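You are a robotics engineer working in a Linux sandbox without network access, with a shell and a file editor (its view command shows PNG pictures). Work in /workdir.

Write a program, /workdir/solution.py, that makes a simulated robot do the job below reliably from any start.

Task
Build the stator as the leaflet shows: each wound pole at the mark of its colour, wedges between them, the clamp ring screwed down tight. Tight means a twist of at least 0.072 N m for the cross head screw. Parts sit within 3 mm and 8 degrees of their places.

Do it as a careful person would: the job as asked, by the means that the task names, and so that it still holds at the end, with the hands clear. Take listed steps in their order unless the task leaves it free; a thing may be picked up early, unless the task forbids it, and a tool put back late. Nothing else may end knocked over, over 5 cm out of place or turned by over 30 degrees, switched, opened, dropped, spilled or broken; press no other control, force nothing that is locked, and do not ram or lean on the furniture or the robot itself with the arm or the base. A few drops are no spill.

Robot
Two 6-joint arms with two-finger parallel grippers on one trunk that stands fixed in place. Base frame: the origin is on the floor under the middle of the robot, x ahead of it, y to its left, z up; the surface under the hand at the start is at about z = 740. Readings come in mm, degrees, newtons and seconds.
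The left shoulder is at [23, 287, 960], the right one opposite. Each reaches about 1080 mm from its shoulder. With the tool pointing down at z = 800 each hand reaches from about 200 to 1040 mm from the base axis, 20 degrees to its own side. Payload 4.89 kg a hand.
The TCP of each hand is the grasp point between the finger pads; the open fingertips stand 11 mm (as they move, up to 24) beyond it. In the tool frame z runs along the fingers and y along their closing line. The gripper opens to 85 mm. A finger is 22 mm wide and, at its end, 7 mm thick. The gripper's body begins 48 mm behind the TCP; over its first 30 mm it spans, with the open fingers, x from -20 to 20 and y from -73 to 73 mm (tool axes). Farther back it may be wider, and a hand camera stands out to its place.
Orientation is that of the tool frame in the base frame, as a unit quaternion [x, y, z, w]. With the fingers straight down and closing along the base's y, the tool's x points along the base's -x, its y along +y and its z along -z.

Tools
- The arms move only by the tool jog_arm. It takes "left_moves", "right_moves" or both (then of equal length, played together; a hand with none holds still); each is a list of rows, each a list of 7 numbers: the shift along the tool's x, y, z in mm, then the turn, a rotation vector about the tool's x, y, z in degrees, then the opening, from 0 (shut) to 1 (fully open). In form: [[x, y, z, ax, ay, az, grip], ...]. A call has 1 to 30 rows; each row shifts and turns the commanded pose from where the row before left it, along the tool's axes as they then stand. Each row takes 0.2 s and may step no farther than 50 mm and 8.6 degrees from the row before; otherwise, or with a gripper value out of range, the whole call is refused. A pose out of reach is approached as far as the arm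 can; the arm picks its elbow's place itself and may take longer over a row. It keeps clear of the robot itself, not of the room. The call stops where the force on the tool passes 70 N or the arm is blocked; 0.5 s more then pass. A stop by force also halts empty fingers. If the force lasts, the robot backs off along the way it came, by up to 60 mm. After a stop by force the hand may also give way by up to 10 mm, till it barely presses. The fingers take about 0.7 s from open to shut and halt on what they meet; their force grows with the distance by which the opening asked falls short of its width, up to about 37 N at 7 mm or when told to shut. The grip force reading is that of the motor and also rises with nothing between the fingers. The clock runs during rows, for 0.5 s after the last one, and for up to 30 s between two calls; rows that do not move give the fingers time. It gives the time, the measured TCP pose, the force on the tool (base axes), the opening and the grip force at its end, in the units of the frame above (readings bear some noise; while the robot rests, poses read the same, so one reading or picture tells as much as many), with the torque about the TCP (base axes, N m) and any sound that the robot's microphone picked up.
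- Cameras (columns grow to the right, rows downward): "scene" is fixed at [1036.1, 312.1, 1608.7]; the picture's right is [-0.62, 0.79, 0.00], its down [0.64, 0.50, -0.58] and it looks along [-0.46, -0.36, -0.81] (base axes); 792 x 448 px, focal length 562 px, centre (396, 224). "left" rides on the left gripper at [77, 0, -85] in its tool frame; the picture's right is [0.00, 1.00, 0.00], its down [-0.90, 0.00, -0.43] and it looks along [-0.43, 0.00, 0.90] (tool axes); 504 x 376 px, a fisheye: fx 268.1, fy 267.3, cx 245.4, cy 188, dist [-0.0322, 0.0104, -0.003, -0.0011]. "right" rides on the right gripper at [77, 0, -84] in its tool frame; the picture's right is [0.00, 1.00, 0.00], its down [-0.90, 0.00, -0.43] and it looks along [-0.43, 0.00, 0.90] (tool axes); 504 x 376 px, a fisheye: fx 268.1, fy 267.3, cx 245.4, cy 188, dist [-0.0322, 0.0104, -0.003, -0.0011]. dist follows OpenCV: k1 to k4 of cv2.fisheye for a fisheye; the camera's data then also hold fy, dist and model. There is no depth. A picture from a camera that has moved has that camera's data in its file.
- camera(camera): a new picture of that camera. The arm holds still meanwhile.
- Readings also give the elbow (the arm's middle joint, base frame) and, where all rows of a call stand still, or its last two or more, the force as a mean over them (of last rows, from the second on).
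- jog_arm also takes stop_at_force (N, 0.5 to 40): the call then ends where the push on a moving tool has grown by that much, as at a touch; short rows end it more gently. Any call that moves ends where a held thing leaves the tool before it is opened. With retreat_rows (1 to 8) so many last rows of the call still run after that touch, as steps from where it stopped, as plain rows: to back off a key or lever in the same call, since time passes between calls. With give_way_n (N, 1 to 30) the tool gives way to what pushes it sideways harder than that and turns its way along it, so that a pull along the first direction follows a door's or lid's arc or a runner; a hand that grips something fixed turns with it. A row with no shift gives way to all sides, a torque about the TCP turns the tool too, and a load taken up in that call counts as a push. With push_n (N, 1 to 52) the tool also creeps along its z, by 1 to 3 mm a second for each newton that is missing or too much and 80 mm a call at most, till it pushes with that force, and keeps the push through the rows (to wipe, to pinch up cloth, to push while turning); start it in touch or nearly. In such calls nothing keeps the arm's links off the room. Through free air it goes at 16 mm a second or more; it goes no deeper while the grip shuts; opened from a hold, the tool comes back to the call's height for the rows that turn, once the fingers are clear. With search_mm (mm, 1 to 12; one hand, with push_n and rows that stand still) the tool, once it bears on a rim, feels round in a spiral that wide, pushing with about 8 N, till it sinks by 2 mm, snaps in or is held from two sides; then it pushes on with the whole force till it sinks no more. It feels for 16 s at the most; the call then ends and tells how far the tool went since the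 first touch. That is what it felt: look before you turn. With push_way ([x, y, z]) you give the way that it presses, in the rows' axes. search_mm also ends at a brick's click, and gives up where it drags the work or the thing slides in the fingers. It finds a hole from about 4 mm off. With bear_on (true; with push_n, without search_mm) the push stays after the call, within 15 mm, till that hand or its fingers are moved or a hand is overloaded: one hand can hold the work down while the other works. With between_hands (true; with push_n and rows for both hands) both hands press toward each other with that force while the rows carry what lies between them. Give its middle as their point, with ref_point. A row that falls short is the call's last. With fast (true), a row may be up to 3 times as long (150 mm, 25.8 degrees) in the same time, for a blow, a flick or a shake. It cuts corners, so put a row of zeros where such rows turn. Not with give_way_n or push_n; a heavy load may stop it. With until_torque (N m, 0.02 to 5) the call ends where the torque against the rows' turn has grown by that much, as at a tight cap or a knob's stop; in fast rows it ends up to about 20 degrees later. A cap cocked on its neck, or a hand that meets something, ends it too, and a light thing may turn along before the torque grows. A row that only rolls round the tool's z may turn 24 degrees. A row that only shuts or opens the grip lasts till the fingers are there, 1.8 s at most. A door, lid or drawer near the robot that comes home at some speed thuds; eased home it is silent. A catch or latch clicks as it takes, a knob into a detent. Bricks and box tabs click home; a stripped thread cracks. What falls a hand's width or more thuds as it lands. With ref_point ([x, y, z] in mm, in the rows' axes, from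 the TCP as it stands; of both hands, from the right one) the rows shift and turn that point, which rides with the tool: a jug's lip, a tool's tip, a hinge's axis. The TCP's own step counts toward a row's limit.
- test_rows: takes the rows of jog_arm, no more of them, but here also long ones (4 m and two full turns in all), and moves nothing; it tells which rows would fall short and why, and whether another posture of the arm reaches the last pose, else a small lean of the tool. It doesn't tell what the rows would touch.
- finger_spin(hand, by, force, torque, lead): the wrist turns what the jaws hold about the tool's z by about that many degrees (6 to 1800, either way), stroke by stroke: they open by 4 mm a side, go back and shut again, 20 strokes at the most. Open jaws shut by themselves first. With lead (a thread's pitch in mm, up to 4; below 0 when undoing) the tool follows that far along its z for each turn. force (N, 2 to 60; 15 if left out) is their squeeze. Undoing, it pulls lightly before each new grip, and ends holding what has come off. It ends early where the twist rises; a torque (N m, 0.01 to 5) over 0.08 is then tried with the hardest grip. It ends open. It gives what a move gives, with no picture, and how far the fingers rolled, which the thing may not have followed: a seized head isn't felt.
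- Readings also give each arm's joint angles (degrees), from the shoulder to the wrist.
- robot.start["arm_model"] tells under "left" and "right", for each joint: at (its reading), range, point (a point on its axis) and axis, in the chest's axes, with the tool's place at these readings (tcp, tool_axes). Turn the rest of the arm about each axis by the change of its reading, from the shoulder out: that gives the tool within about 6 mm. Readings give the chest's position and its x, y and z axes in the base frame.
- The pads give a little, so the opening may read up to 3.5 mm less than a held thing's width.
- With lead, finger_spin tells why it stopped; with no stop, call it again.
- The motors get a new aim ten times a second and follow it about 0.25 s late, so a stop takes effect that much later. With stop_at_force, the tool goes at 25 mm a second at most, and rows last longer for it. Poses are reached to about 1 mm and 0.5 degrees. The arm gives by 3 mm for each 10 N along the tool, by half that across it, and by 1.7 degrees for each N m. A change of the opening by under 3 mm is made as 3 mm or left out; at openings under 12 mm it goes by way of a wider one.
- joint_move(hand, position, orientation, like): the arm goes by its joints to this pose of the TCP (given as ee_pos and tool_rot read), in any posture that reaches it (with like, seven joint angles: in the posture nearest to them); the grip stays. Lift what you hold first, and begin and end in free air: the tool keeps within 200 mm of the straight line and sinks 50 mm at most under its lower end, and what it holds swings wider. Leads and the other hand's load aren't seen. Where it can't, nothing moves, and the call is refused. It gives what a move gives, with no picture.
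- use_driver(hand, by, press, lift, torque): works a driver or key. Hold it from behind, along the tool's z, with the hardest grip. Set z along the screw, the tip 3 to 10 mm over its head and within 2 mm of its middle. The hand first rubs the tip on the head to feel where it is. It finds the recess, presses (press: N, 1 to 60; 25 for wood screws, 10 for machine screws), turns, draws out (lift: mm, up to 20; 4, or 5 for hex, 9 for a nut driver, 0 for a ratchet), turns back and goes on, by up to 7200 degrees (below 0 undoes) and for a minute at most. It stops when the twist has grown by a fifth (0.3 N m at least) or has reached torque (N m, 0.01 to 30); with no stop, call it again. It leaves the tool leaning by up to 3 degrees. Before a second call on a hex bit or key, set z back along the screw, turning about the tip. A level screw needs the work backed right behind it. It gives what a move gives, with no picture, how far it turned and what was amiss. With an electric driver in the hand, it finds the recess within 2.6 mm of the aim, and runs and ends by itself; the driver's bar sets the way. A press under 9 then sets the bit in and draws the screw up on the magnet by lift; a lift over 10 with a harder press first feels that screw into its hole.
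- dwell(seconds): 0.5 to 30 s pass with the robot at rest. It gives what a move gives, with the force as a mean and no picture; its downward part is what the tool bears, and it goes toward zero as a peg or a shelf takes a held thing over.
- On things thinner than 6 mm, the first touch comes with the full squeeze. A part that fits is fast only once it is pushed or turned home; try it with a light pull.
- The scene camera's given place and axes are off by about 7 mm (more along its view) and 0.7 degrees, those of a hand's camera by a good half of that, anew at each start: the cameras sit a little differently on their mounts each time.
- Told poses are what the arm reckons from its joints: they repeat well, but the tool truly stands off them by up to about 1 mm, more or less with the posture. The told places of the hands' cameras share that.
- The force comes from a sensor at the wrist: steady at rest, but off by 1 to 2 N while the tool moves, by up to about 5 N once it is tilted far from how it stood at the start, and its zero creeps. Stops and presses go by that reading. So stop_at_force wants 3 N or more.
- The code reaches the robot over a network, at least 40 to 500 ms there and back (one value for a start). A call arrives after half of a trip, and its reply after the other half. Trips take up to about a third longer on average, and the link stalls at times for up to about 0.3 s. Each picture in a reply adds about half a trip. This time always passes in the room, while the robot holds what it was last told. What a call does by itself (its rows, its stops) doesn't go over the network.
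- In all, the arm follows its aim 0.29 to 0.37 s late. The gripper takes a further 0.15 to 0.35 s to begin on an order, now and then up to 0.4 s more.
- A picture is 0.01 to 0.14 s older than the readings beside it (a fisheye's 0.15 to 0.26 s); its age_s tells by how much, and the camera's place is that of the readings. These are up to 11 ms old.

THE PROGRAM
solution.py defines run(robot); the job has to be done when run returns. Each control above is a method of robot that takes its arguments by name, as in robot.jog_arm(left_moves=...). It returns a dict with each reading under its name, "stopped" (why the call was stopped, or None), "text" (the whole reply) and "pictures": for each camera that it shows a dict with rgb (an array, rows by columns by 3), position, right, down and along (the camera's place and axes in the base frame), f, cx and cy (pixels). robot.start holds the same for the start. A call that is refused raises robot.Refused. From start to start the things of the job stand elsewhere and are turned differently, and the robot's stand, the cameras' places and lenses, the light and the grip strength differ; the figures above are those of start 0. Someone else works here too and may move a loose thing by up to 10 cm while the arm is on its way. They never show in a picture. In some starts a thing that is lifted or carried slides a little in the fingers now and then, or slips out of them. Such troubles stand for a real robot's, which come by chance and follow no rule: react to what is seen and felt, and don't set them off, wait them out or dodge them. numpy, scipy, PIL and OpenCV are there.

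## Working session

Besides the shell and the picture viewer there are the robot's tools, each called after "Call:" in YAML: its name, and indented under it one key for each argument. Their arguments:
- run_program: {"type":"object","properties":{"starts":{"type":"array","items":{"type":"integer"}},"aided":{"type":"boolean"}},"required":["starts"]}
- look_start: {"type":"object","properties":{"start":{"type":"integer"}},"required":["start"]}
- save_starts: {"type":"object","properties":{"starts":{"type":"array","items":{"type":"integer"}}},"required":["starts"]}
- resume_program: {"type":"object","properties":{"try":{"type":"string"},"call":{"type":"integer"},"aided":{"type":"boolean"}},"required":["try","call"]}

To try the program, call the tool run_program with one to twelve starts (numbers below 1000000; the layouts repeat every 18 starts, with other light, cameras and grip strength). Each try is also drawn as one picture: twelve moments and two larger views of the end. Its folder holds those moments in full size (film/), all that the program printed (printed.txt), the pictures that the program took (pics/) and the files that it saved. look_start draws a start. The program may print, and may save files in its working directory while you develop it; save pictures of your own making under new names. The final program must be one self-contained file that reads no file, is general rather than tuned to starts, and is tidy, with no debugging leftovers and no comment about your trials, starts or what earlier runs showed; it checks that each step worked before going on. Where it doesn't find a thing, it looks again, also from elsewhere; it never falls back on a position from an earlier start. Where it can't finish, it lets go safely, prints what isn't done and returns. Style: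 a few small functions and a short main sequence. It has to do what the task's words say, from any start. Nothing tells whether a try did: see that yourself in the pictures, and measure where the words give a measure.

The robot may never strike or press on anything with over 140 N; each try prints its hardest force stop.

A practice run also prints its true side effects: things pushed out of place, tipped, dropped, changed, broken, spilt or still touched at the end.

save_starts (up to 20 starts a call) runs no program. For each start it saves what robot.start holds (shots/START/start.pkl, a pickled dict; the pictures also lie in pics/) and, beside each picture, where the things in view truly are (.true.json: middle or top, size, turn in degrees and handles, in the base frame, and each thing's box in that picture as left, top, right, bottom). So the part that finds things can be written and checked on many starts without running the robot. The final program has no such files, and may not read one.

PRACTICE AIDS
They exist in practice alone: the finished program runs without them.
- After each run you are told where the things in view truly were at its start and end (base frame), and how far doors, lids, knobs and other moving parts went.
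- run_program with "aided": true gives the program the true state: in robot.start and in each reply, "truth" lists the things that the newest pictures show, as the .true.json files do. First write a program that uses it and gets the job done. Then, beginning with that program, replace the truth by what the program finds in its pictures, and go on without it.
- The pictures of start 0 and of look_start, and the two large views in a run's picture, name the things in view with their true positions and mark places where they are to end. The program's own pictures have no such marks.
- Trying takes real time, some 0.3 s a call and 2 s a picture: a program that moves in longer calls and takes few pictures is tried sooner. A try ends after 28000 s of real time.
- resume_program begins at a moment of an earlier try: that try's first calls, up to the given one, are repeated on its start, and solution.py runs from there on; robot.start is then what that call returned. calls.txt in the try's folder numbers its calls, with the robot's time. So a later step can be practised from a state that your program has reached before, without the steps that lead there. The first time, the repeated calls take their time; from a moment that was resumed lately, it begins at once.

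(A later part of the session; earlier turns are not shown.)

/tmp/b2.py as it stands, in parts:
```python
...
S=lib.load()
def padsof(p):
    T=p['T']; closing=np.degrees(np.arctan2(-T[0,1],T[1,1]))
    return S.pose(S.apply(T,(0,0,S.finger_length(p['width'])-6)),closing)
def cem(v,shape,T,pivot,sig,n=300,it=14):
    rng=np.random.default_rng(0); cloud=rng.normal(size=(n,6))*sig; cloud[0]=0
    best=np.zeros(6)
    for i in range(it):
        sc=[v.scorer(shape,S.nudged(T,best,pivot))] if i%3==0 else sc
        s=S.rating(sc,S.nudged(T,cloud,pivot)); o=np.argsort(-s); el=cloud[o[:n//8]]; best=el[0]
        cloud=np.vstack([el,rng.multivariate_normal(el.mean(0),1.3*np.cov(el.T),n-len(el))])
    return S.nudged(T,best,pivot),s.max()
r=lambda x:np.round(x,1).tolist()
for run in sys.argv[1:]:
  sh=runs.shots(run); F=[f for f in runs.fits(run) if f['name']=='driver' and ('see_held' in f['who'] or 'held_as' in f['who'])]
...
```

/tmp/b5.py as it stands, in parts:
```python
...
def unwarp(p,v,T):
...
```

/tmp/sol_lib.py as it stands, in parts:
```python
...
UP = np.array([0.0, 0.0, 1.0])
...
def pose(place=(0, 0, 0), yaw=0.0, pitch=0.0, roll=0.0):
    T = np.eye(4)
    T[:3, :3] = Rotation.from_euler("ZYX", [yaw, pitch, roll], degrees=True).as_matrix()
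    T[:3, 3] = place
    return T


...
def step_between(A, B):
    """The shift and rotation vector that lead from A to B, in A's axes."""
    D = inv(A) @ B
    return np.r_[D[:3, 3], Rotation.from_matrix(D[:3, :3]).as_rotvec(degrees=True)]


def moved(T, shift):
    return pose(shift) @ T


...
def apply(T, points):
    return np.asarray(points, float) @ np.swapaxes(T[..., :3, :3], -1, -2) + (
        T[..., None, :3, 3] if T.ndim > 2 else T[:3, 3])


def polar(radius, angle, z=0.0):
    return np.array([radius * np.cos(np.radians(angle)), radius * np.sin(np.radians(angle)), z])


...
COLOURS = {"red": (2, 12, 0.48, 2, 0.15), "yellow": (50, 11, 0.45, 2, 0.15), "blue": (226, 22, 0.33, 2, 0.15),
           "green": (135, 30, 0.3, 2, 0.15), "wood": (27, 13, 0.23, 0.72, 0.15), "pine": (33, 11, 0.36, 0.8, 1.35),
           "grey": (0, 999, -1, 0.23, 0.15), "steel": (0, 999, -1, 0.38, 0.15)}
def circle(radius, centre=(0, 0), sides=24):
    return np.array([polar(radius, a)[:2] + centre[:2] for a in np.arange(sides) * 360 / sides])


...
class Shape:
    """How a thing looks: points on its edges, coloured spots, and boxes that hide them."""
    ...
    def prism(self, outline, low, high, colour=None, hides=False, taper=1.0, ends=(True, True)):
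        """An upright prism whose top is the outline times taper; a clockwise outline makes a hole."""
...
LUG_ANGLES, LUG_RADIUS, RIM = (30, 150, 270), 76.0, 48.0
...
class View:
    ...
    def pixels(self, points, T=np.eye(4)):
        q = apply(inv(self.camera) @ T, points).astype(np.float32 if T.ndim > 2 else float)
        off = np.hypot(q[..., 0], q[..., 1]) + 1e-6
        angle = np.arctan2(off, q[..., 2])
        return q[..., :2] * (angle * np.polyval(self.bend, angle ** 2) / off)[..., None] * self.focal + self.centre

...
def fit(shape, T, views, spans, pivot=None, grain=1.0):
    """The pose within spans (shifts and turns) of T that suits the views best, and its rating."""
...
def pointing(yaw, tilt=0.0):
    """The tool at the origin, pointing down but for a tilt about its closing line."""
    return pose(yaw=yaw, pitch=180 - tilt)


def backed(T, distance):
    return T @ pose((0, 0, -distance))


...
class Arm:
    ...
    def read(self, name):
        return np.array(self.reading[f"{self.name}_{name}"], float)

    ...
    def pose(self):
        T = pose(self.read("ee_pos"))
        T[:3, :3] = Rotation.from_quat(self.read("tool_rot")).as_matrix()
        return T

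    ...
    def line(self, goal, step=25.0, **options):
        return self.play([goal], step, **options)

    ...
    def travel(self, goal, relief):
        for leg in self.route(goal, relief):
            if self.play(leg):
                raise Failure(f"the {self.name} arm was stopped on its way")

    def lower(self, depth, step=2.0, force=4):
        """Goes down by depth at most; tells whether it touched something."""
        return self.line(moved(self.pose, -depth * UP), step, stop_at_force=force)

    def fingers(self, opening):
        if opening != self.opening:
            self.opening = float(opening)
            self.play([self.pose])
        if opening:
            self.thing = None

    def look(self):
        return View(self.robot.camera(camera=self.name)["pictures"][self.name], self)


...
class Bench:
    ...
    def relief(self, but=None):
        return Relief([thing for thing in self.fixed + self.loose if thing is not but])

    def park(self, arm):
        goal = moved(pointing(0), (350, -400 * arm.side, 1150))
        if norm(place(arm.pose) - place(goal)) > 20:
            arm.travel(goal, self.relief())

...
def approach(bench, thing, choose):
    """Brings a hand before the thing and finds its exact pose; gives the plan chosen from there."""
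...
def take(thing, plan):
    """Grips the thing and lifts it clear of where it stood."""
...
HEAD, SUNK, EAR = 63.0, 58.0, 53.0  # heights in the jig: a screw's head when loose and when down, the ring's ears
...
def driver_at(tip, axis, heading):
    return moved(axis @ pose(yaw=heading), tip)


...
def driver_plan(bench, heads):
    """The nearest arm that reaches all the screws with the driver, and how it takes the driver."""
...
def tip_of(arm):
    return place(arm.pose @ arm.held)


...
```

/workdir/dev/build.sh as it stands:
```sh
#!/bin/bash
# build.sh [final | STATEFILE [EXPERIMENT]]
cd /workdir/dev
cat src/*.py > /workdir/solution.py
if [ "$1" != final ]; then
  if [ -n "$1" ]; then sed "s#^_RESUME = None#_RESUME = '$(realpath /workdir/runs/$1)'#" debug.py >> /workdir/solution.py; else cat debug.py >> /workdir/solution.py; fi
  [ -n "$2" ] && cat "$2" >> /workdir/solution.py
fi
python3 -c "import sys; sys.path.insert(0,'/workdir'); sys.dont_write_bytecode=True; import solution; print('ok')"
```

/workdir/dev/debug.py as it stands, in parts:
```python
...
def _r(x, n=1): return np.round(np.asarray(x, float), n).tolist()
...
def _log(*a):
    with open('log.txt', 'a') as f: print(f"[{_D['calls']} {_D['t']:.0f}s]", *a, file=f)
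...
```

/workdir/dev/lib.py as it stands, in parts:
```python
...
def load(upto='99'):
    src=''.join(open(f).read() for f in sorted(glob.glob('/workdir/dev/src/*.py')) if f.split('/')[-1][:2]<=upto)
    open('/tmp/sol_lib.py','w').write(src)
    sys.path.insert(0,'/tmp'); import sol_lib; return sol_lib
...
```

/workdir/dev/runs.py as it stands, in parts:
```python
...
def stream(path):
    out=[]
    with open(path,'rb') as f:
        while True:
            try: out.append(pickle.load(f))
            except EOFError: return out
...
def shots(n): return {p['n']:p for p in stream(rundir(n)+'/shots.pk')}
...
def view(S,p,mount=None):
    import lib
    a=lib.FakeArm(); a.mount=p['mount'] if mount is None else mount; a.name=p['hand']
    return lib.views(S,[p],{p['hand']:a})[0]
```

View /tmp/o.png

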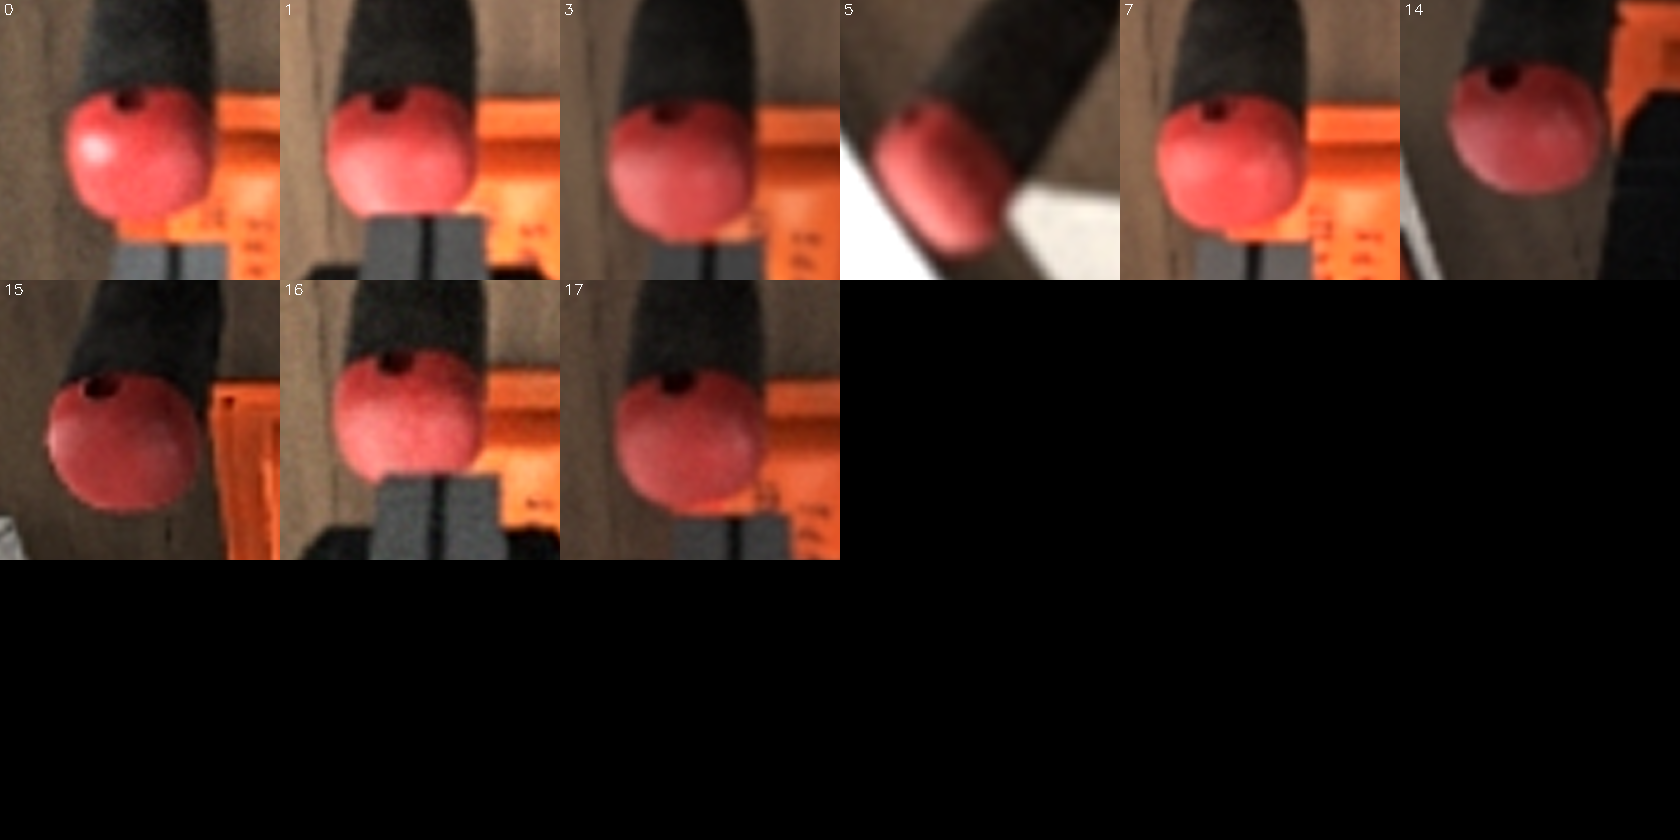

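```bash
cd /workdir/dev; cat > /tmp/exp1.py <<'E'

def _tighten(bench):
    driver, heads = bench.driver, [apply(bench.jig, polar(LUG_RADIUS, a, HEAD)) for a in LUG_ANGLES]
    plan = approach(bench, driver, lambda: driver_plan(bench, heads))
    take(driver, plan); arm = plan.arm; other = bench.arms[0]; relief = bench.relief(but=driver)
    arm.look(); tip = np.array([640., 60, 880])
    arm.travel(driver_at(tip, pose(yaw=40), -10) @ inv(arm.held), relief); arm.look()
    other.fingers(85)
    for az in (-90, -20):
        other.travel(pose(tip, az) @ pointing(0, 45) @ pose((10, 0, -110)), relief)
        other.line(pose(tip, az) @ pointing(0, 45) @ pose((10, 0, -50))); other.look()
        other.line(backed(other.pose, 60))
    bench.park(other); arm.look()
    for a in (0, 180):
        spot = apply(bench.jig, polar(60.5, a, 75))
        arm.travel(driver_at(spot, pose(yaw=30), -10) @ inv(arm.held), relief); arm.look()
        arm.lower(25, 1.0, 3); _log('TOUCH', _r(tip_of(arm))); arm.look()
        arm.line(moved(arm.pose, 20 * UP))
    arm.look()
E
./build.sh 021_start1/state368.pkl /tmp/exp1.py
```

```text
ok
```

Call:
resume_program:
  try: "021_start1"
  call: 368
  aided: true

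```text
start 1: the program ran to its end; ended at 653 s after 34 calls; force stops 0; side effects: st driver is still touched; picture: runs/024_start1/film.png
truly, at the start (base frame, mm): insulating disc middle [818.0, -200.0, 749.0], turned 121.0 degrees; red wound pole middle [754.0, 17.0, 768.0], turned -112.0 degrees; yellow wound pole middle [802.0, -80.0, 768.0], turned -70.0 degrees; blue wound pole middle [950.0, -95.0, 768.0], turned -57.0 degrees; red wound pole middle [862.0, -67.0, 768.0], turned -67.0 degrees; yellow wound pole middle [743.0, 95.0, 768.0], turned -119.0 degrees; blue wound pole middle [920.0, 66.0, 768.0], turned -103.0 degrees; slot wedge middle [500.0, 6.0, 771.0], turned -90.0 degrees; slot wedge middle [450.0, 6.0, 771.0], turned -90.0 degrees; slot wedge middle [400.0, 6.0, 771.0], turned -90.0 degrees; slot wedge middle [500.0, -44.0, 771.0], turned -90.0 degrees; slot wedge middle [450.0, -44.0, 771.0], turned -90.0 degrees; slot wedge middle [400.0, -44.0, 771.0], turned -90.0 degrees; clamp ring middle [453.0, -192.0, 745.0], turned -114.0 degrees; cross head screw middle [506.0, 75.0, 753.0], turned -180.0 degrees; cross head screw middle [470.0, 75.0, 753.0], turned -180.0 degrees
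truly, at the end (base frame, mm): insulating disc middle [660.0, -115.0, 757.0], turned 121.0 degrees; red wound pole middle [618.0, -115.0, 778.0], turned -180.0 degrees; yellow wound pole middle [639.0, -152.0, 778.0], turned -120.0 degrees; blue wound pole middle [681.0, -151.0, 778.0], turned -59.0 degrees; red wound pole middle [702.0, -115.0, 778.0], turned 0.0 degrees; yellow wound pole middle [682.0, -78.0, 778.0], turned 60.0 degrees; blue wound pole middle [639.0, -79.0, 778.0], turned 120.0 degrees; slot wedge middle [660.0, -159.0, 777.0], turned -90.0 degrees; slot wedge middle [621.0, -93.0, 777.0], turned 150.0 degrees; slot wedge middle [698.0, -93.0, 777.0], turned 31.0 degrees; slot wedge middle [698.0, -137.0, 777.0], turned -31.0 degrees; slot wedge middle [622.0, -137.0, 777.0], turned -150.0 degrees; slot wedge middle [661.0, -71.0, 777.0], turned 93.0 degrees; clamp ring middle [660.0, -123.0, 793.0], turned -180.0 degrees; cross head screw middle [594.0, -77.0, 794.0], turned 150.0 degrees; cross head screw middle [660.0, -191.0, 794.0], turned 148.0 degrees
```

```bash
cd /workdir/dev; grep -v " mv " ../runs/024_start1/log.txt | cut -c1-200; cat > /tmp/b7.py <<'E'
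exec(open('/tmp/b2.py').read().split("for run in sys.argv")[0])
sh=runs.shots('024'); print([(n,p['hand']) for n,p in sh.items()])
ims=[]
for n,p in sh.items():
    if n==65: continue
    v=runs.view(S,p); R=sh[67]['T'] if p['hand']=='left' else p['T']
    c=S.apply(R,(116,1,129)); u=np.round(v.pixels(c)); sc=7
    M=np.array([[sc,0,(25-u[0])*sc],[0,sc,(25-u[1])*sc]]); im=cv2.warpAffine(np.clip(p['rgb']*1.5,0,255).astype(np.uint8),M,(350,350),flags=cv2.INTER_CUBIC)
    for i in range(0,50,5):
        for j in range(0,50,5): cv2.circle(im,(i*sc,j*sc),1+(i==25 and j==25),(0,255,255),-1)
    cv2.putText(im,f"{n} {p['hand']} {u}",(3,14),0,0.5,(255,255,255)); ims.append(im)
ims+=[ims[0]*0]*(10-len(ims))
cv2.imwrite('/tmp/o.png',np.vstack([np.hstack(ims[:5]),np.hstack(ims[5:])])[...,::-1])
E
OMP_NUM_THREADS=1 python3 /tmp/b7.py
```

```text
[368 0s] STATE driver
[372 604s] FIT tighten_screws/approach driver pic [65] 0.31->0.47 d [5.0, 2.6, 0.0, 0.0, 0.0, 0.0] at [951.3, -177.7, 746.0] 0 | true cross scr d[-6.3, 0.7, -0.1] yaw 161.0 tilt 87 z [745.0, 951.0]
[393 641s] TOUCH [720.8, -113.2, 797.4]
[398 648s] TOUCH [599.1, -116.7, 797.5]
[402 653s] END
[(65, 'right'), (66, 'right'), (67, 'right'), (68, 'left'), (69, 'left'), (70, 'right'), (71, 'right'), (72, 'right'), (73, 'right'), (74, 'right'), (75, 'right')]
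```

View /tmp/o.png

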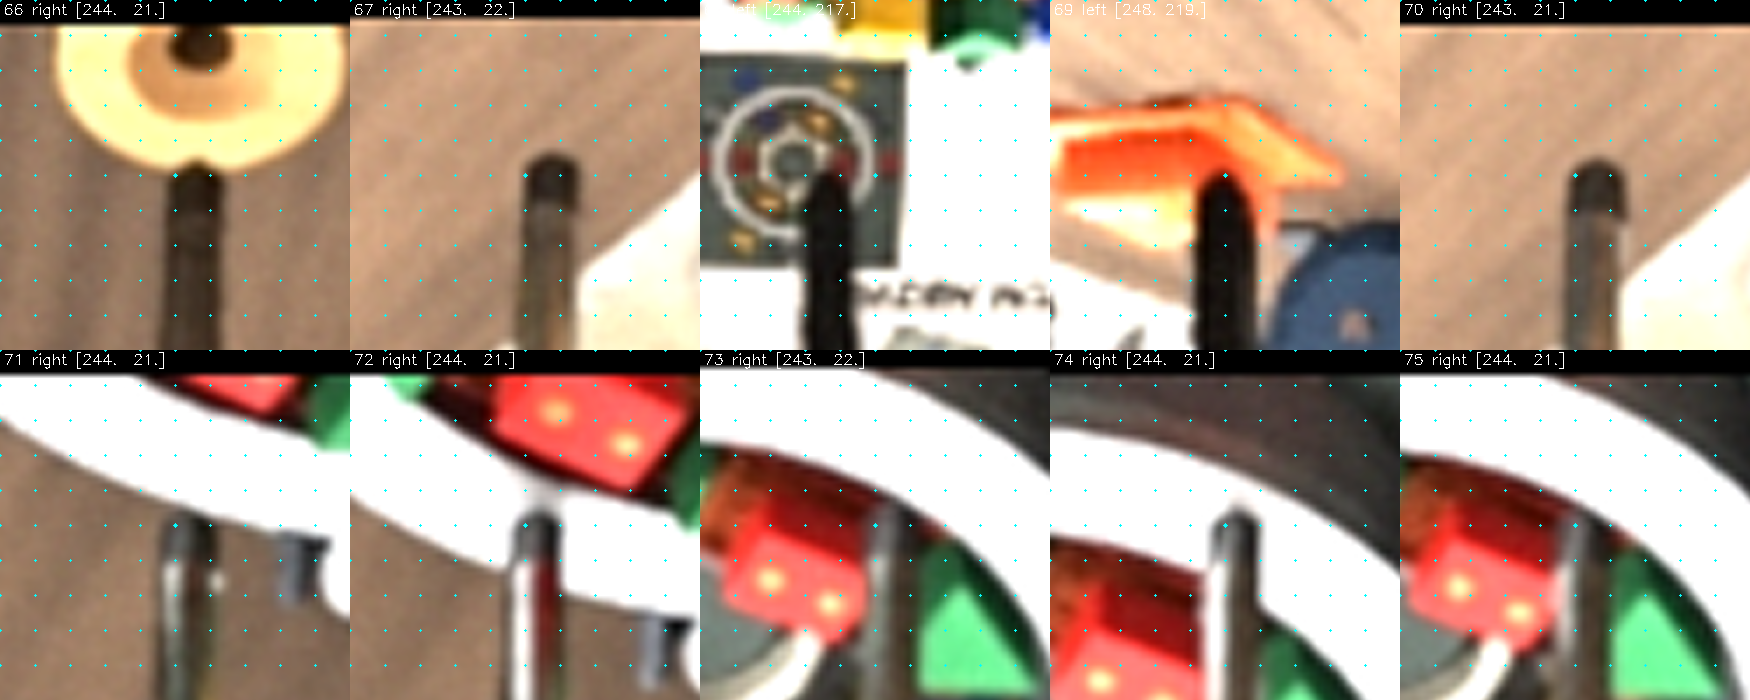

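```bash
cd /workdir/dev; cat > /tmp/b8.py <<'E'
exec(open('/tmp/b2.py').read().split("for run in sys.argv")[0])
from scipy.optimize import least_squares
sh=runs.shots('024'); V={n:runs.view(S,p) for n,p in sh.items()}
T=sh[67]['T']
f=lambda x:np.r_[V[68].pixels(x)-(237.6,216.0),V[69].pixels(x)-(247.6,218.4)]
o=least_squares(f,[640,60,880.]); print(r(o.x),r(o.fun),'tool',r(S.apply(inv(T),o.x)),'px in 67',r(V[67].pixels(o.x)))
M=runs.stream('/workdir/runs/024_start1/moves.pk')
for n,z in((72,798),(74,798)):
    p=sh[n]; print(n,'z of left-seen tip',r(S.apply(p['T'],S.apply(inv(T),o.x))))
print(r(inv(S.GRIP)[:3,3]))
exec(open('/tmp/b5.py').read().split("def unwarp")[1].split("ims=[]")[0].join(["def unwarp",""]))
# unwarp left views about the vertical through the tip
ims=[unwarp(sh[n],V[n],S.pose(o.x)) for n in (68,69,67)]
cv2.imwrite('/tmp/o.png',np.hstack(ims)[...,::-1])
E
OMP_NUM_THREADS=1 python3 /tmp/b8.py
```

```text
[635.0, 61.7, 882.1] [0.0, 0.3, 0.0, -0.3] tool [117.5, 4.2, 127.5] px in 67 [247.4, 19.4]
72 z of left-seen tip [716.5, -110.8, 798.3]
74 z of left-seen tip [594.9, -114.3, 798.4]
[115.9, 0.0, 130.3]
68 eye [3.9, 151.2, 34.2] 151.2
69 eye [-139.6, 48.4, 32.9] 147.7
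67 eye [-85.9, -74.3, 182.7] 113.5
```

View /tmp/o.png

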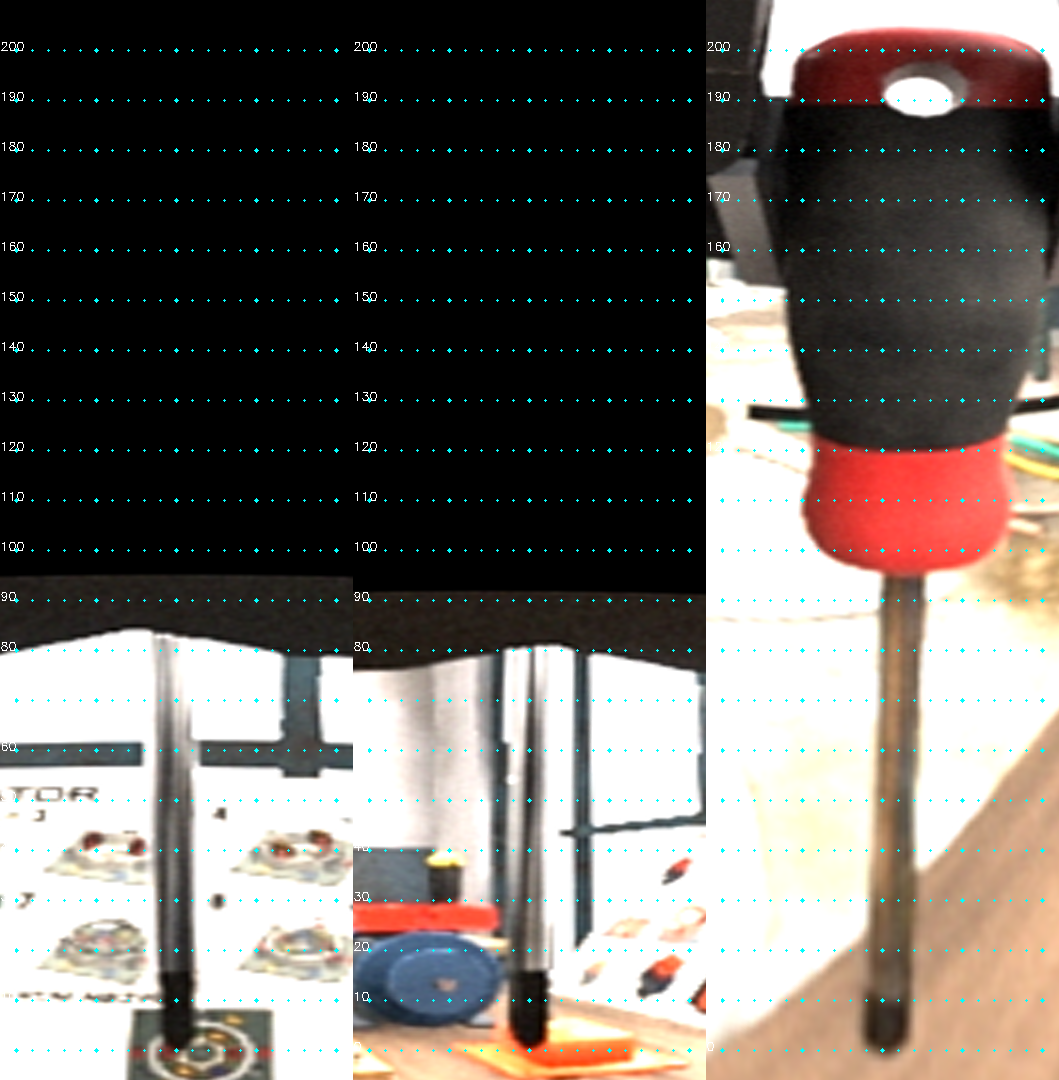

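```bash
cd /workdir/dev; cat > /tmp/b9.py <<'E'
exec(open('/tmp/b2.py').read().split("for run in sys.argv")[0])
import pickle
circle=S.circle
def driver_shape(outlined,tipn=32,zt=3.3,zl=103.2,zb=125.7,zc=187.7):
    shape = S.Shape(4).prism(circle(2.75, sides=tipn), zt, 15.5, ends=(False, False)).prism(circle(2.75, sides=16), 15.5, 95, ends=(None, None))
    shape.prism(circle(11.7), zl, 108, "red", taper=1.08, ends=(False, None))
    shape.prism(circle(12.6), 108, zb, "red", taper=0.94, ends=(None, False))
    shape.prism(circle(11.9), zb, 150, taper=1.31, ends=(None, None))
    shape.prism(circle(15.6), 150, zc, taper=1.03, ends=(None, False))
    shape.prism(circle(16), zc, 202, "red", taper=0.92, ends=(None, True if outlined else None))
    if not outlined: shape.edges=shape.edges[(shape.edges[:,12]==0)|(shape.edges[:,2]<96)]
    return shape
sets=[('024',[p for p in runs.shots('024').values() if p['hand']=='right'][1:]),('023',list(runs.shots('023').values())[1:])]
mount=sets[0][1][0]['mount']
for n in (14,16,17):
    P=[p for p in pickle.load(open(f'/workdir/runs/{n:03d}_start1/shots.pkl','rb')) if p['width']<40]
    for i,p in enumerate(P): p['mount']=mount; p['n']=i
    sets.append((n,P))
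if __name__=='__main__':
  sp=driver_shape(False)
  for name,P in sets:
    for p in P:
        v=runs.view(S,p); pads=padsof(p); t=time.time()
        T,s1=S.fit(sp,p['T']@inv(S.GRIP),[v],(8,0,10,2,10,0),pads,grain=1.5); t1=time.time()-t
        T2,s2=S.fit(sp,T,[v],(1.5,1,1.5,1,1,0),pads); t2=time.time()-t
        T3,s3=cem(v,sp,T2,pads,np.array([1,.5,1,.5,.7,0])); t3=time.time()-t
        out=[]
        for X,s in((T,s1),(T2,s2),(T3,s3)):
            h=inv(p['T'])@X; out.append(f"{r(h[:3,3])} {r(S.step_between(inv(S.GRIP),h)[3:5])} {s:.2f}")
        print(name,p['n'],' | '.join(out),r([t1,t2,t3]))
E
OMP_NUM_THREADS=1 python3 /tmp/b9.py
```

```text
024 66 [116.7, 3.0, 127.0] [1.1, -0.6] 0.65 | [116.7, 3.0, 127.0] [1.1, -0.6] 0.66 | [116.7, 3.0, 127.1] [1.0, -0.5] 0.66 [0.1, 0.1, 0.2]
024 67 [117.4, 3.8, 127.0] [1.4, -0.1] 0.67 | [117.4, 3.7, 126.9] [1.2, -0.1] 0.69 | [117.3, 3.6, 126.9] [1.1, -0.2] 0.69 [0.1, 0.1, 0.2]
024 70 [117.0, 3.2, 126.8] [1.1, -0.1] 0.66 | [117.0, 3.1, 126.7] [0.9, -0.1] 0.68 | [117.0, 3.1, 126.8] [0.9, -0.1] 0.68 [0.1, 0.1, 0.1]
024 71 [117.8, 1.8, 126.9] [0.6, 0.0] 0.56 | [117.7, 1.7, 126.9] [0.5, -0.1] 0.59 | [117.8, 1.7, 126.8] [0.5, 0.0] 0.59 [0.1, 0.1, 0.1]
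024 72 [116.7, 2.6, 126.9] [0.9, -0.2] 0.58 | [116.7, 2.7, 126.9] [0.8, -0.2] 0.59 | [116.8, 2.6, 126.9] [0.8, -0.2] 0.59 [0.1, 0.1, 0.2]
024 73 [118.6, 3.0, 128.3] [1.1, 1.1] 0.55 | [118.7, 2.7, 128.2] [0.8, 1.1] 0.56 | [118.6, 2.7, 128.2] [0.8, 1.1] 0.56 [0.1, 0.1, 0.2]
024 74 [117.7, 2.4, 129.4] [0.9, 0.6] 0.57 | [117.7, 2.4, 129.4] [0.7, 0.5] 0.58 | [117.7, 2.3, 129.4] [0.6, 0.5] 0.58 [0.1, 0.1, 0.2]
024 75 [118.3, 1.8, 128.6] [0.6, 0.9] 0.55 | [118.3, 1.7, 128.6] [0.5, 0.9] 0.56 | [118.2, 1.7, 128.6] [0.5, 0.9] 0.56 [0.1, 0.1, 0.2]
023 66 [115.8, 2.2, 128.1] [0.8, -0.5] 0.64 | [115.8, 2.1, 128.3] [0.6, -0.4] 0.65 | [115.8, 2.2, 128.3] [0.7, -0.5] 0.65 [0.1, 0.1, 0.2]
023 67 [130.3, 2.2, 114.6] [0.8, 8.1] 0.60 | [130.3, 2.2, 114.5] [0.8, 8.1] 0.59 | [130.3, 2.2, 114.5] [0.8, 8.1] 0.59 [0.1, 0.1, 0.1]
023 68 [111.2, -0.1, 128.9] [-0.0, -2.6] 0.63 | [111.2, -0.4, 128.9] [-0.4, -2.6] 0.64 | [111.2, -0.4, 128.9] [-0.4, -2.6] 0.64 [0.1, 0.1, 0.2]
023 69 [111.1, -0.6, 129.0] [-0.2, -2.6] 0.65 | [111.2, -0.8, 129.0] [-0.4, -2.7] 0.66 | [111.1, -0.7, 129.1] [-0.4, -2.8] 0.66 [0.1, 0.1, 0.1]
023 70 [105.5, -0.4, 130.6] [-0.1, -6.2] 0.59 | [105.6, -0.3, 130.5] [-0.0, -6.1] 0.61 | [106.1, -0.1, 130.2] [0.0, -5.8] 0.59 [0.1, 0.1, 0.1]
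023 71 [111.5, 0.1, 127.4] [0.1, -2.5] 0.61 | [111.4, 0.1, 127.4] [-0.1, -2.9] 0.62 | [111.4, 0.1, 127.4] [-0.1, -3.1] 0.62 [0.1, 0.1, 0.2]
023 72 [104.2, -0.8, 131.8] [-0.2, -6.9] 0.61 | [104.2, -0.7, 131.8] [-0.1, -6.9] 0.61 | [104.2, -0.6, 131.8] [-0.1, -6.9] 0.61 [0.1, 0.1, 0.2]
023 73 [103.7, 0.1, 132.6] [0.1, -7.1] 0.62 | [103.7, 0.3, 132.5] [0.1, -7.1] 0.62 | [103.6, 0.1, 132.7] [0.1, -7.0] 0.62 [0.1, 0.1, 0.2]
023 74 [102.6, -0.3, 133.5] [-0.1, -7.5] 0.62 | [102.6, -0.2, 133.5] [-0.1, -7.5] 0.62 | [102.6, -0.2, 133.5] [-0.1, -7.6] 0.62 [0.1, 0.1, 0.2]
023 75 [101.5, 0.3, 133.6] [0.1, -7.9] 0.62 | [101.6, 0.2, 133.5] [0.1, -7.9] 0.62 | [101.5, 0.2, 133.5] [0.1, -7.9] 0.62 [0.1, 0.1, 0.1]
14 0 [133.1, 0.6, 105.8] [0.2, 10.8] 0.42 | [133.2, 0.7, 106.0] [0.4, 11.0] 0.42 | [133.2, 0.7, 106.0] [0.4, 10.9] 0.42 [0.1, 0.1, 0.1]
14 1 [123.0, 5.2, 119.9] [1.9, 5.8] 0.59 | [122.6, 5.0, 118.2] [1.5, 5.1] 0.64 | [122.5, 5.0, 118.0] [1.5, 4.8] 0.64 [0.1, 0.1, 0.2]
14 2 [122.8, 4.6, 117.8] [1.6, 5.0] 0.64 | [122.9, 4.5, 117.8] [1.5, 5.0] 0.65 | [122.8, 4.5, 117.8] [1.5, 5.0] 0.65 [0.1, 0.1, 0.2]
14 3 [126.4, 4.3, 116.5] [1.6, 8.4] 0.58 | [128.6, 4.1, 111.0] [1.2, 9.6] 0.60 | [128.5, 4.2, 110.9] [1.2, 9.5] 0.62 [0.1, 0.1, 0.2]
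16 0 [129.4, 3.9, 110.4] [1.4, 9.7] 0.63 | [129.4, 3.8, 110.4] [1.3, 9.6] 0.63 | [129.4, 3.8, 110.6] [1.2, 9.6] 0.64 [0.1, 0.1, 0.1]
16 1 [123.5, 1.9, 118.5] [0.7, 5.5] 0.58 | [123.5, 1.6, 118.5] [0.3, 5.3] 0.62 | [123.5, 1.6, 118.5] [0.3, 5.3] 0.62 [0.1, 0.1, 0.2]
16 2 [125.8, 0.4, 116.2] [0.2, 6.4] 0.62 | [125.5, 0.3, 116.4] [-0.0, 6.3] 0.63 | [125.4, 0.3, 116.6] [-0.0, 6.2] 0.63 [0.1, 0.1, 0.2]
16 3 [127.3, 0.0, 114.2] [-0.0, 7.4] 0.64 | [127.3, -0.2, 114.3] [-0.3, 7.3] 0.67 | [126.8, -0.2, 114.9] [-0.2, 6.9] 0.65 [0.1, 0.1, 0.2]
16 4 [128.7, -0.4, 114.0] [-0.1, 7.8] 0.65 | [128.6, -0.5, 114.3] [-0.4, 7.6] 0.68 | [128.6, -0.6, 114.2] [-0.4, 7.7] 0.68 [0.1, 0.1, 0.2]
16 5 [129.6, -0.4, 113.4] [-0.1, 8.1] 0.65 | [129.8, -0.7, 113.2] [-0.5, 8.1] 0.69 | [129.8, -0.8, 113.2] [-0.6, 8.1] 0.69 [0.1, 0.1, 0.2]
16 6 [130.6, -0.8, 112.4] [-0.3, 8.4] 0.62 | [130.7, -1.3, 112.4] [-0.8, 8.5] 0.66 | [130.8, -1.3, 112.5] [-0.8, 8.6] 0.66 [0.1, 0.1, 0.1]
16 7 [132.1, -0.8, 110.4] [-0.3, 9.3] 0.66 | [132.0, -1.1, 110.5] [-0.7, 9.2] 0.68 | [132.0, -1.1, 110.5] [-0.6, 9.2] 0.68 [0.1, 0.1, 0.1]
16 8 [133.1, -2.2, 110.8] [-0.8, 9.6] 0.63 | [133.2, -2.3, 110.6] [-1.0, 9.7] 0.64 | [133.3, -2.4, 110.4] [-1.1, 9.8] 0.64 [0.1, 0.1, 0.2]
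16 9 [133.6, -3.0, 108.1] [-1.1, 9.3] 0.60 | [133.2, -3.2, 110.7] [-1.3, 9.5] 0.65 | [134.2, -3.2, 109.3] [-1.3, 10.3] 0.66 [0.1, 0.1, 0.2]
16 10 [130.6, -2.2, 114.3] [-0.8, 7.2] 0.62 | [130.6, -2.2, 114.4] [-0.8, 7.2] 0.61 | [130.7, -2.2, 114.3] [-0.7, 7.4] 0.61 [0.1, 0.1, 0.2]
16 11 [132.1, -2.5, 112.4] [-0.9, 8.2] 0.62 | [132.2, -2.1, 112.3] [-0.6, 8.2] 0.62 | [132.1, -2.1, 112.4] [-0.6, 8.2] 0.62 [0.1, 0.1, 0.2]
17 0 [118.1, 4.4, 128.0] [1.6, 0.3] 0.61 | [118.0, 4.3, 127.9] [1.3, 0.2] 0.63 | [117.9, 4.3, 127.9] [1.3, 0.1] 0.63 [0.1, 0.1, 0.2]
17 1 [130.0, 2.7, 110.5] [1.0, 8.2] 0.58 | [130.0, 2.6, 110.5] [0.9, 8.2] 0.58 | [129.9, 2.6, 110.6] [0.9, 8.1] 0.57 [0.1, 0.1, 0.2]
17 2 [118.1, 1.4, 129.3] [0.5, -0.3] 0.59 | [118.0, 0.9, 129.4] [-0.0, -0.4] 0.59 | [118.0, 1.0, 129.4] [0.0, -0.5] 0.59 [0.1, 0.1, 0.2]
17 3 [124.4, 1.8, 123.7] [0.6, 3.8] 0.60 | [124.3, 1.7, 123.7] [0.5, 3.7] 0.61 | [124.3, 1.6, 123.8] [0.4, 3.4] 0.61 [0.1, 0.1, 0.2]
17 4 [117.5, 1.6, 129.9] [0.6, -0.9] 0.62 | [117.5, 1.3, 130.2] [0.3, -0.9] 0.62 | [117.5, 1.3, 130.2] [0.3, -0.8] 0.63 [0.1, 0.1, 0.2]
17 5 [119.7, 1.2, 128.8] [0.4, -0.1] 0.62 | [119.7, 1.1, 128.7] [0.2, -0.1] 0.63 | [119.6, 1.2, 128.7] [0.2, -0.2] 0.63 [0.1, 0.1, 0.2]
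17 6 [120.3, 1.2, 128.2] [0.4, 0.2] 0.62 | [120.3, 1.3, 128.1] [0.5, 0.1] 0.63 | [120.2, 1.4, 128.1] [0.5, 0.1] 0.62 [0.1, 0.1, 0.2]
17 7 [112.0, 0.5, 134.5] [0.2, -3.8] 0.60 | [112.0, 0.4, 134.4] [0.0, -3.9] 0.61 | [112.0, 0.5, 134.4] [0.0, -3.9] 0.61 [0.1, 0.1, 0.2]
17 8 [116.8, 1.2, 129.8] [0.4, -1.5] 0.62 | [116.9, 1.1, 129.8] [0.2, -1.4] 0.62 | [116.9, 1.2, 129.7] [0.3, -1.6] 0.62 [0.1, 0.1, 0.2]
17 9 [120.5, 1.2, 126.2] [0.4, -1.4] 0.63 | [120.5, 1.2, 126.2] [0.4, -1.4] 0.63 | [120.4, 1.2, 126.2] [0.4, -1.4] 0.63 [0.1, 0.1, 0.2]
```

```bash
cd /workdir/dev; cat > /tmp/b10.py <<'E'
__name__='x'
exec(open('/tmp/b9.py').read())
import cv2
S.COLOURS['dark']=(0,999,-1,2,0.15)
_cm=S.colour_maps
def cm(rgb):
    m=_cm(rgb); image = cv2.GaussianBlur(rgb.astype(np.float32), (0, 0), 0.6)
    hue, saturation, value = cv2.split(cv2.cvtColor(image + 1, cv2.COLOR_RGB2HSV))
    brown = (abs(hue - 25) < 12) & (saturation > 0.25) & (value > 20)
    b = value / (np.median(value[brown]) if brown.sum() > 500 else 80)
    m[-1]=np.clip(0.5+np.minimum((0.75-b)/0.5,(0.4-saturation)/0.2),0,1).astype(np.float32); return m
S.colour_maps=cm
sp=driver_shape(False); sd=driver_shape(False)
for a in range(0,360,30): sd.spot([S.polar(1,a,z) for z in (4,7,10,13)],S.polar(1,a),'dark')
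for name,P in sets:
    H=[inv(S.GRIP)]*2
    for i,p in enumerate(P):
        if (name,i)==(14,0): continue
        v=runs.view(S,p); pads=padsof(p); out=[]
        for j,s_ in enumerate((sp,sd)):
            T,s1=S.fit(s_,p['T']@H[j],[v],(0 if i>(name==14) else 4,0,10,2,8,0),pads)
            T2,s2=S.fit(s_,T,[v],(.5,.5,.5,.5,.5,0),pads); H[j]=inv(p['T'])@T2
            out.append(f"{r((inv(p['T'])@T)[:3,3])} {r(H[j][:3,3])} {r(S.step_between(inv(S.GRIP),H[j])[3:5])} {s2:.2f}")
        T,s=S.fit(sd,p['T']@inv(S.GRIP),[v],(8,0,10,2,10,0),pads,grain=1.5)
        print(name,p['n'],' | '.join(out),'| wide',r((inv(p['T'])@T)[:3,3]),round(s,2))
E
OMP_NUM_THREADS=1 python3 /tmp/b10.py
```

```text
024 66 [117.4, 3.0, 128.9] [117.5, 3.0, 128.8] [1.0, 0.4] 0.64 | [116.3, 2.9, 127.4] [116.3, 2.9, 127.4] [1.0, -0.8] 0.57 | wide [116.3, 3.0, 127.4] 0.57
024 67 [117.8, 3.8, 128.8] [117.8, 3.7, 128.9] [1.2, 0.5] 0.67 | [117.0, 3.7, 127.1] [117.0, 3.5, 127.2] [1.1, -0.4] 0.67 | wide [117.1, 3.8, 127.1] 0.66
024 70 [117.4, 3.1, 128.8] [117.4, 3.3, 128.8] [1.1, 0.6] 0.66 | [116.7, 3.0, 126.8] [116.9, 3.1, 126.8] [0.9, -0.2] 0.67 | wide [117.0, 3.2, 126.8] 0.66
024 71 [118.3, 1.8, 128.8] [118.4, 1.6, 128.4] [0.4, 0.8] 0.58 | [118.0, 1.6, 126.5] [118.0, 1.7, 126.6] [0.4, 0.2] 0.59 | wide [117.7, 2.0, 126.8] 0.57
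024 72 [117.1, 2.6, 128.9] [117.2, 2.6, 129.0] [0.8, 0.6] 0.57 | [116.9, 2.7, 126.8] [116.9, 2.6, 126.8] [0.8, -0.1] 0.57 | wide [116.9, 2.8, 126.7] 0.56
024 73 [118.6, 2.6, 128.2] [118.6, 2.7, 128.2] [0.8, 1.1] 0.56 | [118.1, 2.9, 126.2] [118.2, 2.7, 126.1] [0.7, 0.3] 0.57 | wide [118.1, 3.0, 126.2] 0.56
024 74 [117.7, 2.3, 129.4] [117.7, 2.3, 129.4] [0.6, 0.5] 0.58 | [117.3, 2.4, 127.2] [117.3, 2.5, 127.1] [0.7, -0.2] 0.59 | wide [117.4, 2.6, 127.2] 0.58
024 75 [118.3, 1.5, 128.6] [118.2, 1.7, 128.6] [0.5, 0.9] 0.55 | [117.7, 1.7, 126.6] [117.6, 1.7, 126.6] [0.5, 0.0] 0.56 | wide [117.7, 2.0, 126.7] 0.56
023 66 [115.8, 2.3, 128.3] [115.8, 2.2, 128.3] [0.7, -0.5] 0.65 | [116.3, 2.3, 130.4] [116.2, 2.2, 130.5] [0.7, 0.2] 0.55 | wide [116.3, 2.2, 130.4] 0.56
023 67 [116.5, 1.8, 128.1] [116.6, 1.9, 128.2] [0.7, -0.1] 0.62 | [116.9, 1.9, 129.9] [117.0, 2.1, 129.8] [0.8, 0.6] 0.58 | wide [116.4, 2.0, 128.4] 0.59
023 68 [116.9, 0.0, 124.5] [117.0, -0.1, 124.5] [-0.2, 0.8] 0.62 | [112.0, 0.0, 132.5] [111.8, -0.4, 130.7] [-0.3, -1.7] 0.61 | wide [111.2, -0.1, 128.9] 0.64
023 69 [111.4, -0.8, 130.8] [111.1, -0.7, 129.1] [-0.4, -2.7] 0.66 | [111.6, -0.9, 131.2] [111.6, -0.7, 131.0] [-0.4, -2.0] 0.63 | wide [111.1, -0.6, 129.1] 0.65
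023 70 [112.2, -0.2, 126.5] [112.0, 0.1, 126.3] [0.2, -2.2] 0.57 | [106.4, -0.6, 134.8] [106.9, -0.2, 133.9] [0.2, -4.5] 0.55 | wide [106.1, -0.4, 130.3] 0.59
023 71 [111.4, 0.2, 127.5] [111.4, 0.0, 127.4] [-0.1, -3.0] 0.62 | [106.8, 0.2, 134.7] [106.6, -0.1, 134.8] [-0.2, -4.9] 0.57 | wide [106.0, 0.3, 130.9] 0.61
023 72 [104.7, -0.9, 132.1] [104.4, -0.9, 132.0] [-0.5, -6.7] 0.61 | [105.2, -1.0, 135.5] [105.2, -1.0, 135.4] [-0.5, -5.6] 0.57 | wide [105.1, -0.6, 131.3] 0.61
023 73 [103.7, 0.1, 132.5] [103.7, 0.1, 132.7] [0.1, -7.1] 0.62 | [104.3, -0.2, 136.3] [104.5, -0.2, 136.1] [-0.2, -5.9] 0.56 | wide [103.8, 0.1, 132.5] 0.61
023 74 [102.6, -0.3, 133.5] [102.6, -0.3, 133.4] [-0.1, -7.5] 0.62 | [103.2, -0.4, 137.3] [103.2, -0.4, 137.2] [-0.3, -6.5] 0.58 | wide [102.6, -0.3, 133.5] 0.63
023 75 [101.6, 0.2, 133.6] [101.6, 0.2, 133.5] [0.1, -7.8] 0.62 | [102.7, -0.2, 136.8] [102.4, -0.2, 134.7] [-0.2, -7.0] 0.57 | wide [102.0, 0.3, 133.2] 0.61
14 1 [122.6, 5.2, 118.3] [122.5, 5.0, 118.0] [1.5, 4.8] 0.64 | [123.0, 5.2, 119.9] [122.9, 4.9, 119.6] [1.4, 5.6] 0.52 | wide [113.5, 5.2, 126.6] 0.45
14 2 [122.8, 4.3, 117.8] [122.8, 4.5, 117.9] [1.5, 5.0] 0.65 | [129.0, 4.2, 110.3] [129.0, 4.5, 110.4] [1.5, 9.5] 0.58 | wide [129.0, 4.6, 110.6] 0.58
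14 3 [122.3, 4.1, 118.1] [122.4, 4.1, 118.3] [1.2, 5.1] 0.62 | [122.9, 4.2, 119.1] [122.6, 4.0, 118.1] [1.1, 5.2] 0.61 | wide [122.7, 4.3, 118.2] 0.58
16 0 [123.8, 3.7, 117.4] [123.8, 3.6, 117.4] [1.1, 5.6] 0.64 | [123.9, 3.7, 117.3] [123.9, 3.6, 117.3] [1.1, 5.6] 0.64 | wide [123.8, 3.8, 117.2] 0.62
16 1 [129.2, 1.8, 111.6] [129.3, 1.6, 111.8] [0.3, 8.8] 0.63 | [123.7, 1.7, 118.0] [123.8, 1.5, 118.1] [0.2, 5.6] 0.62 | wide [124.3, 2.0, 117.6] 0.58
16 2 [130.8, 0.1, 109.9] [130.9, 0.4, 109.9] [0.0, 10.0] 0.63 | [126.0, 0.1, 115.9] [125.8, 0.3, 116.1] [-0.0, 6.5] 0.63 | wide [125.9, 0.4, 116.1] 0.62
16 3 [132.5, 0.1, 107.3] [132.6, -0.1, 107.1] [-0.2, 11.3] 0.66 | [127.0, -0.1, 114.8] [126.9, -0.2, 114.8] [-0.3, 7.0] 0.65 | wide [127.1, 0.0, 114.5] 0.65
16 4 [134.1, -0.3, 107.0] [134.1, -0.3, 107.0] [-0.3, 11.6] 0.68 | [128.7, -0.5, 114.0] [128.7, -0.6, 114.0] [-0.4, 7.7] 0.68 | wide [128.7, -0.4, 114.0] 0.66
16 5 [135.1, -0.4, 106.1] [135.0, -0.5, 106.1] [-0.4, 12.0] 0.68 | [129.8, -0.7, 113.2] [129.8, -0.7, 113.2] [-0.5, 8.1] 0.69 | wide [129.7, -0.4, 113.3] 0.66
16 6 [136.0, -1.0, 105.1] [136.1, -1.0, 104.9] [-0.6, 12.6] 0.64 | [130.9, -1.2, 112.2] [130.9, -1.3, 112.2] [-0.8, 8.6] 0.66 | wide [130.8, -0.8, 112.2] 0.63
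16 7 [136.7, -1.0, 104.1] [135.2, -1.1, 106.2] [-0.6, 11.7] 0.68 | [133.4, -1.2, 108.6] [132.0, -1.2, 110.4] [-0.7, 9.2] 0.68 | wide [132.1, -0.8, 110.4] 0.66
16 8 [135.0, -2.5, 108.4] [136.2, -2.4, 106.5] [-1.1, 12.1] 0.64 | [133.3, -2.4, 110.4] [133.3, -2.4, 110.4] [-1.0, 9.8] 0.65 | wide [133.1, -2.2, 110.8] 0.64
16 9 [137.3, -3.3, 105.2] [136.3, -3.3, 106.8] [-1.4, 11.8] 0.66 | [134.0, -3.5, 109.7] [134.4, -3.4, 109.1] [-1.3, 10.4] 0.66 | wide [133.7, -3.0, 107.9] 0.6
16 10 [137.3, -3.8, 105.7] [137.0, -3.6, 106.2] [-1.4, 11.9] 0.66 | [136.8, -3.6, 106.3] [136.7, -3.5, 106.5] [-1.3, 11.7] 0.66 | wide [133.5, -3.4, 108.0] 0.62
16 11 [139.1, -3.6, 102.9] [139.2, -3.5, 102.8] [-1.3, 13.4] 0.66 | [139.0, -3.5, 103.0] [139.1, -3.4, 102.9] [-1.3, 13.3] 0.65 | wide [132.1, -2.3, 112.2] 0.6
17 0 [124.1, 4.7, 122.6] [124.0, 4.4, 122.4] [1.4, 4.4] 0.62 | [118.0, 4.5, 127.8] [117.9, 4.2, 127.9] [1.3, 0.1] 0.64 | wide [118.0, 4.4, 127.9] 0.62
17 1 [123.4, 2.0, 123.9] [123.3, 1.9, 123.9] [0.4, 3.5] 0.61 | [117.8, 1.9, 128.8] [117.8, 1.8, 128.8] [0.5, -0.2] 0.60 | wide [117.7, 2.0, 128.6] 0.6
17 2 [124.4, 1.2, 123.7] [124.4, 1.2, 123.6] [0.1, 3.9] 0.62 | [118.2, 1.1, 129.2] [118.0, 0.9, 129.3] [0.0, -0.4] 0.60 | wide [118.1, 1.4, 129.2] 0.59
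17 3 [124.3, 1.5, 123.7] [124.3, 1.7, 123.7] [0.4, 3.5] 0.61 | [119.4, 1.2, 127.8] [119.2, 1.7, 128.0] [0.5, 0.4] 0.60 | wide [119.3, 1.8, 127.9] 0.61
17 4 [118.0, 1.3, 131.8] [117.7, 1.4, 131.0] [0.3, -0.5] 0.62 | [117.6, 1.4, 130.1] [117.5, 1.5, 129.9] [0.4, -1.0] 0.64 | wide [117.5, 1.6, 129.9] 0.63
17 5 [119.9, 1.1, 128.9] [119.7, 1.2, 128.7] [0.2, 0.0] 0.63 | [119.7, 1.2, 128.6] [119.7, 1.1, 128.6] [0.2, -0.1] 0.64 | wide [119.7, 1.2, 128.6] 0.63
17 6 [120.3, 1.0, 128.2] [120.2, 1.4, 128.1] [0.5, 0.1] 0.63 | [120.3, 1.2, 128.1] [120.3, 1.4, 128.0] [0.5, 0.1] 0.63 | wide [120.3, 1.3, 128.1] 0.62
17 7 [112.1, 0.6, 134.7] [111.9, 0.4, 134.5] [0.0, -3.8] 0.61 | [112.2, 0.6, 134.6] [112.1, 0.4, 134.4] [-0.0, -3.8] 0.61 | wide [112.0, 0.5, 134.4] 0.6
17 8 [116.9, 1.0, 129.7] [117.0, 1.1, 129.8] [0.2, -1.4] 0.62 | [117.0, 1.0, 129.6] [116.9, 1.0, 129.7] [0.2, -1.5] 0.63 | wide [116.9, 1.2, 129.7] 0.62
17 9 [125.6, 0.9, 124.4] [125.5, 1.2, 122.2] [0.5, 1.8] 0.60 | [121.4, 0.8, 129.2] [121.2, 1.0, 127.9] [0.2, -0.6] 0.58 | wide [120.7, 1.2, 126.3] 0.63
```

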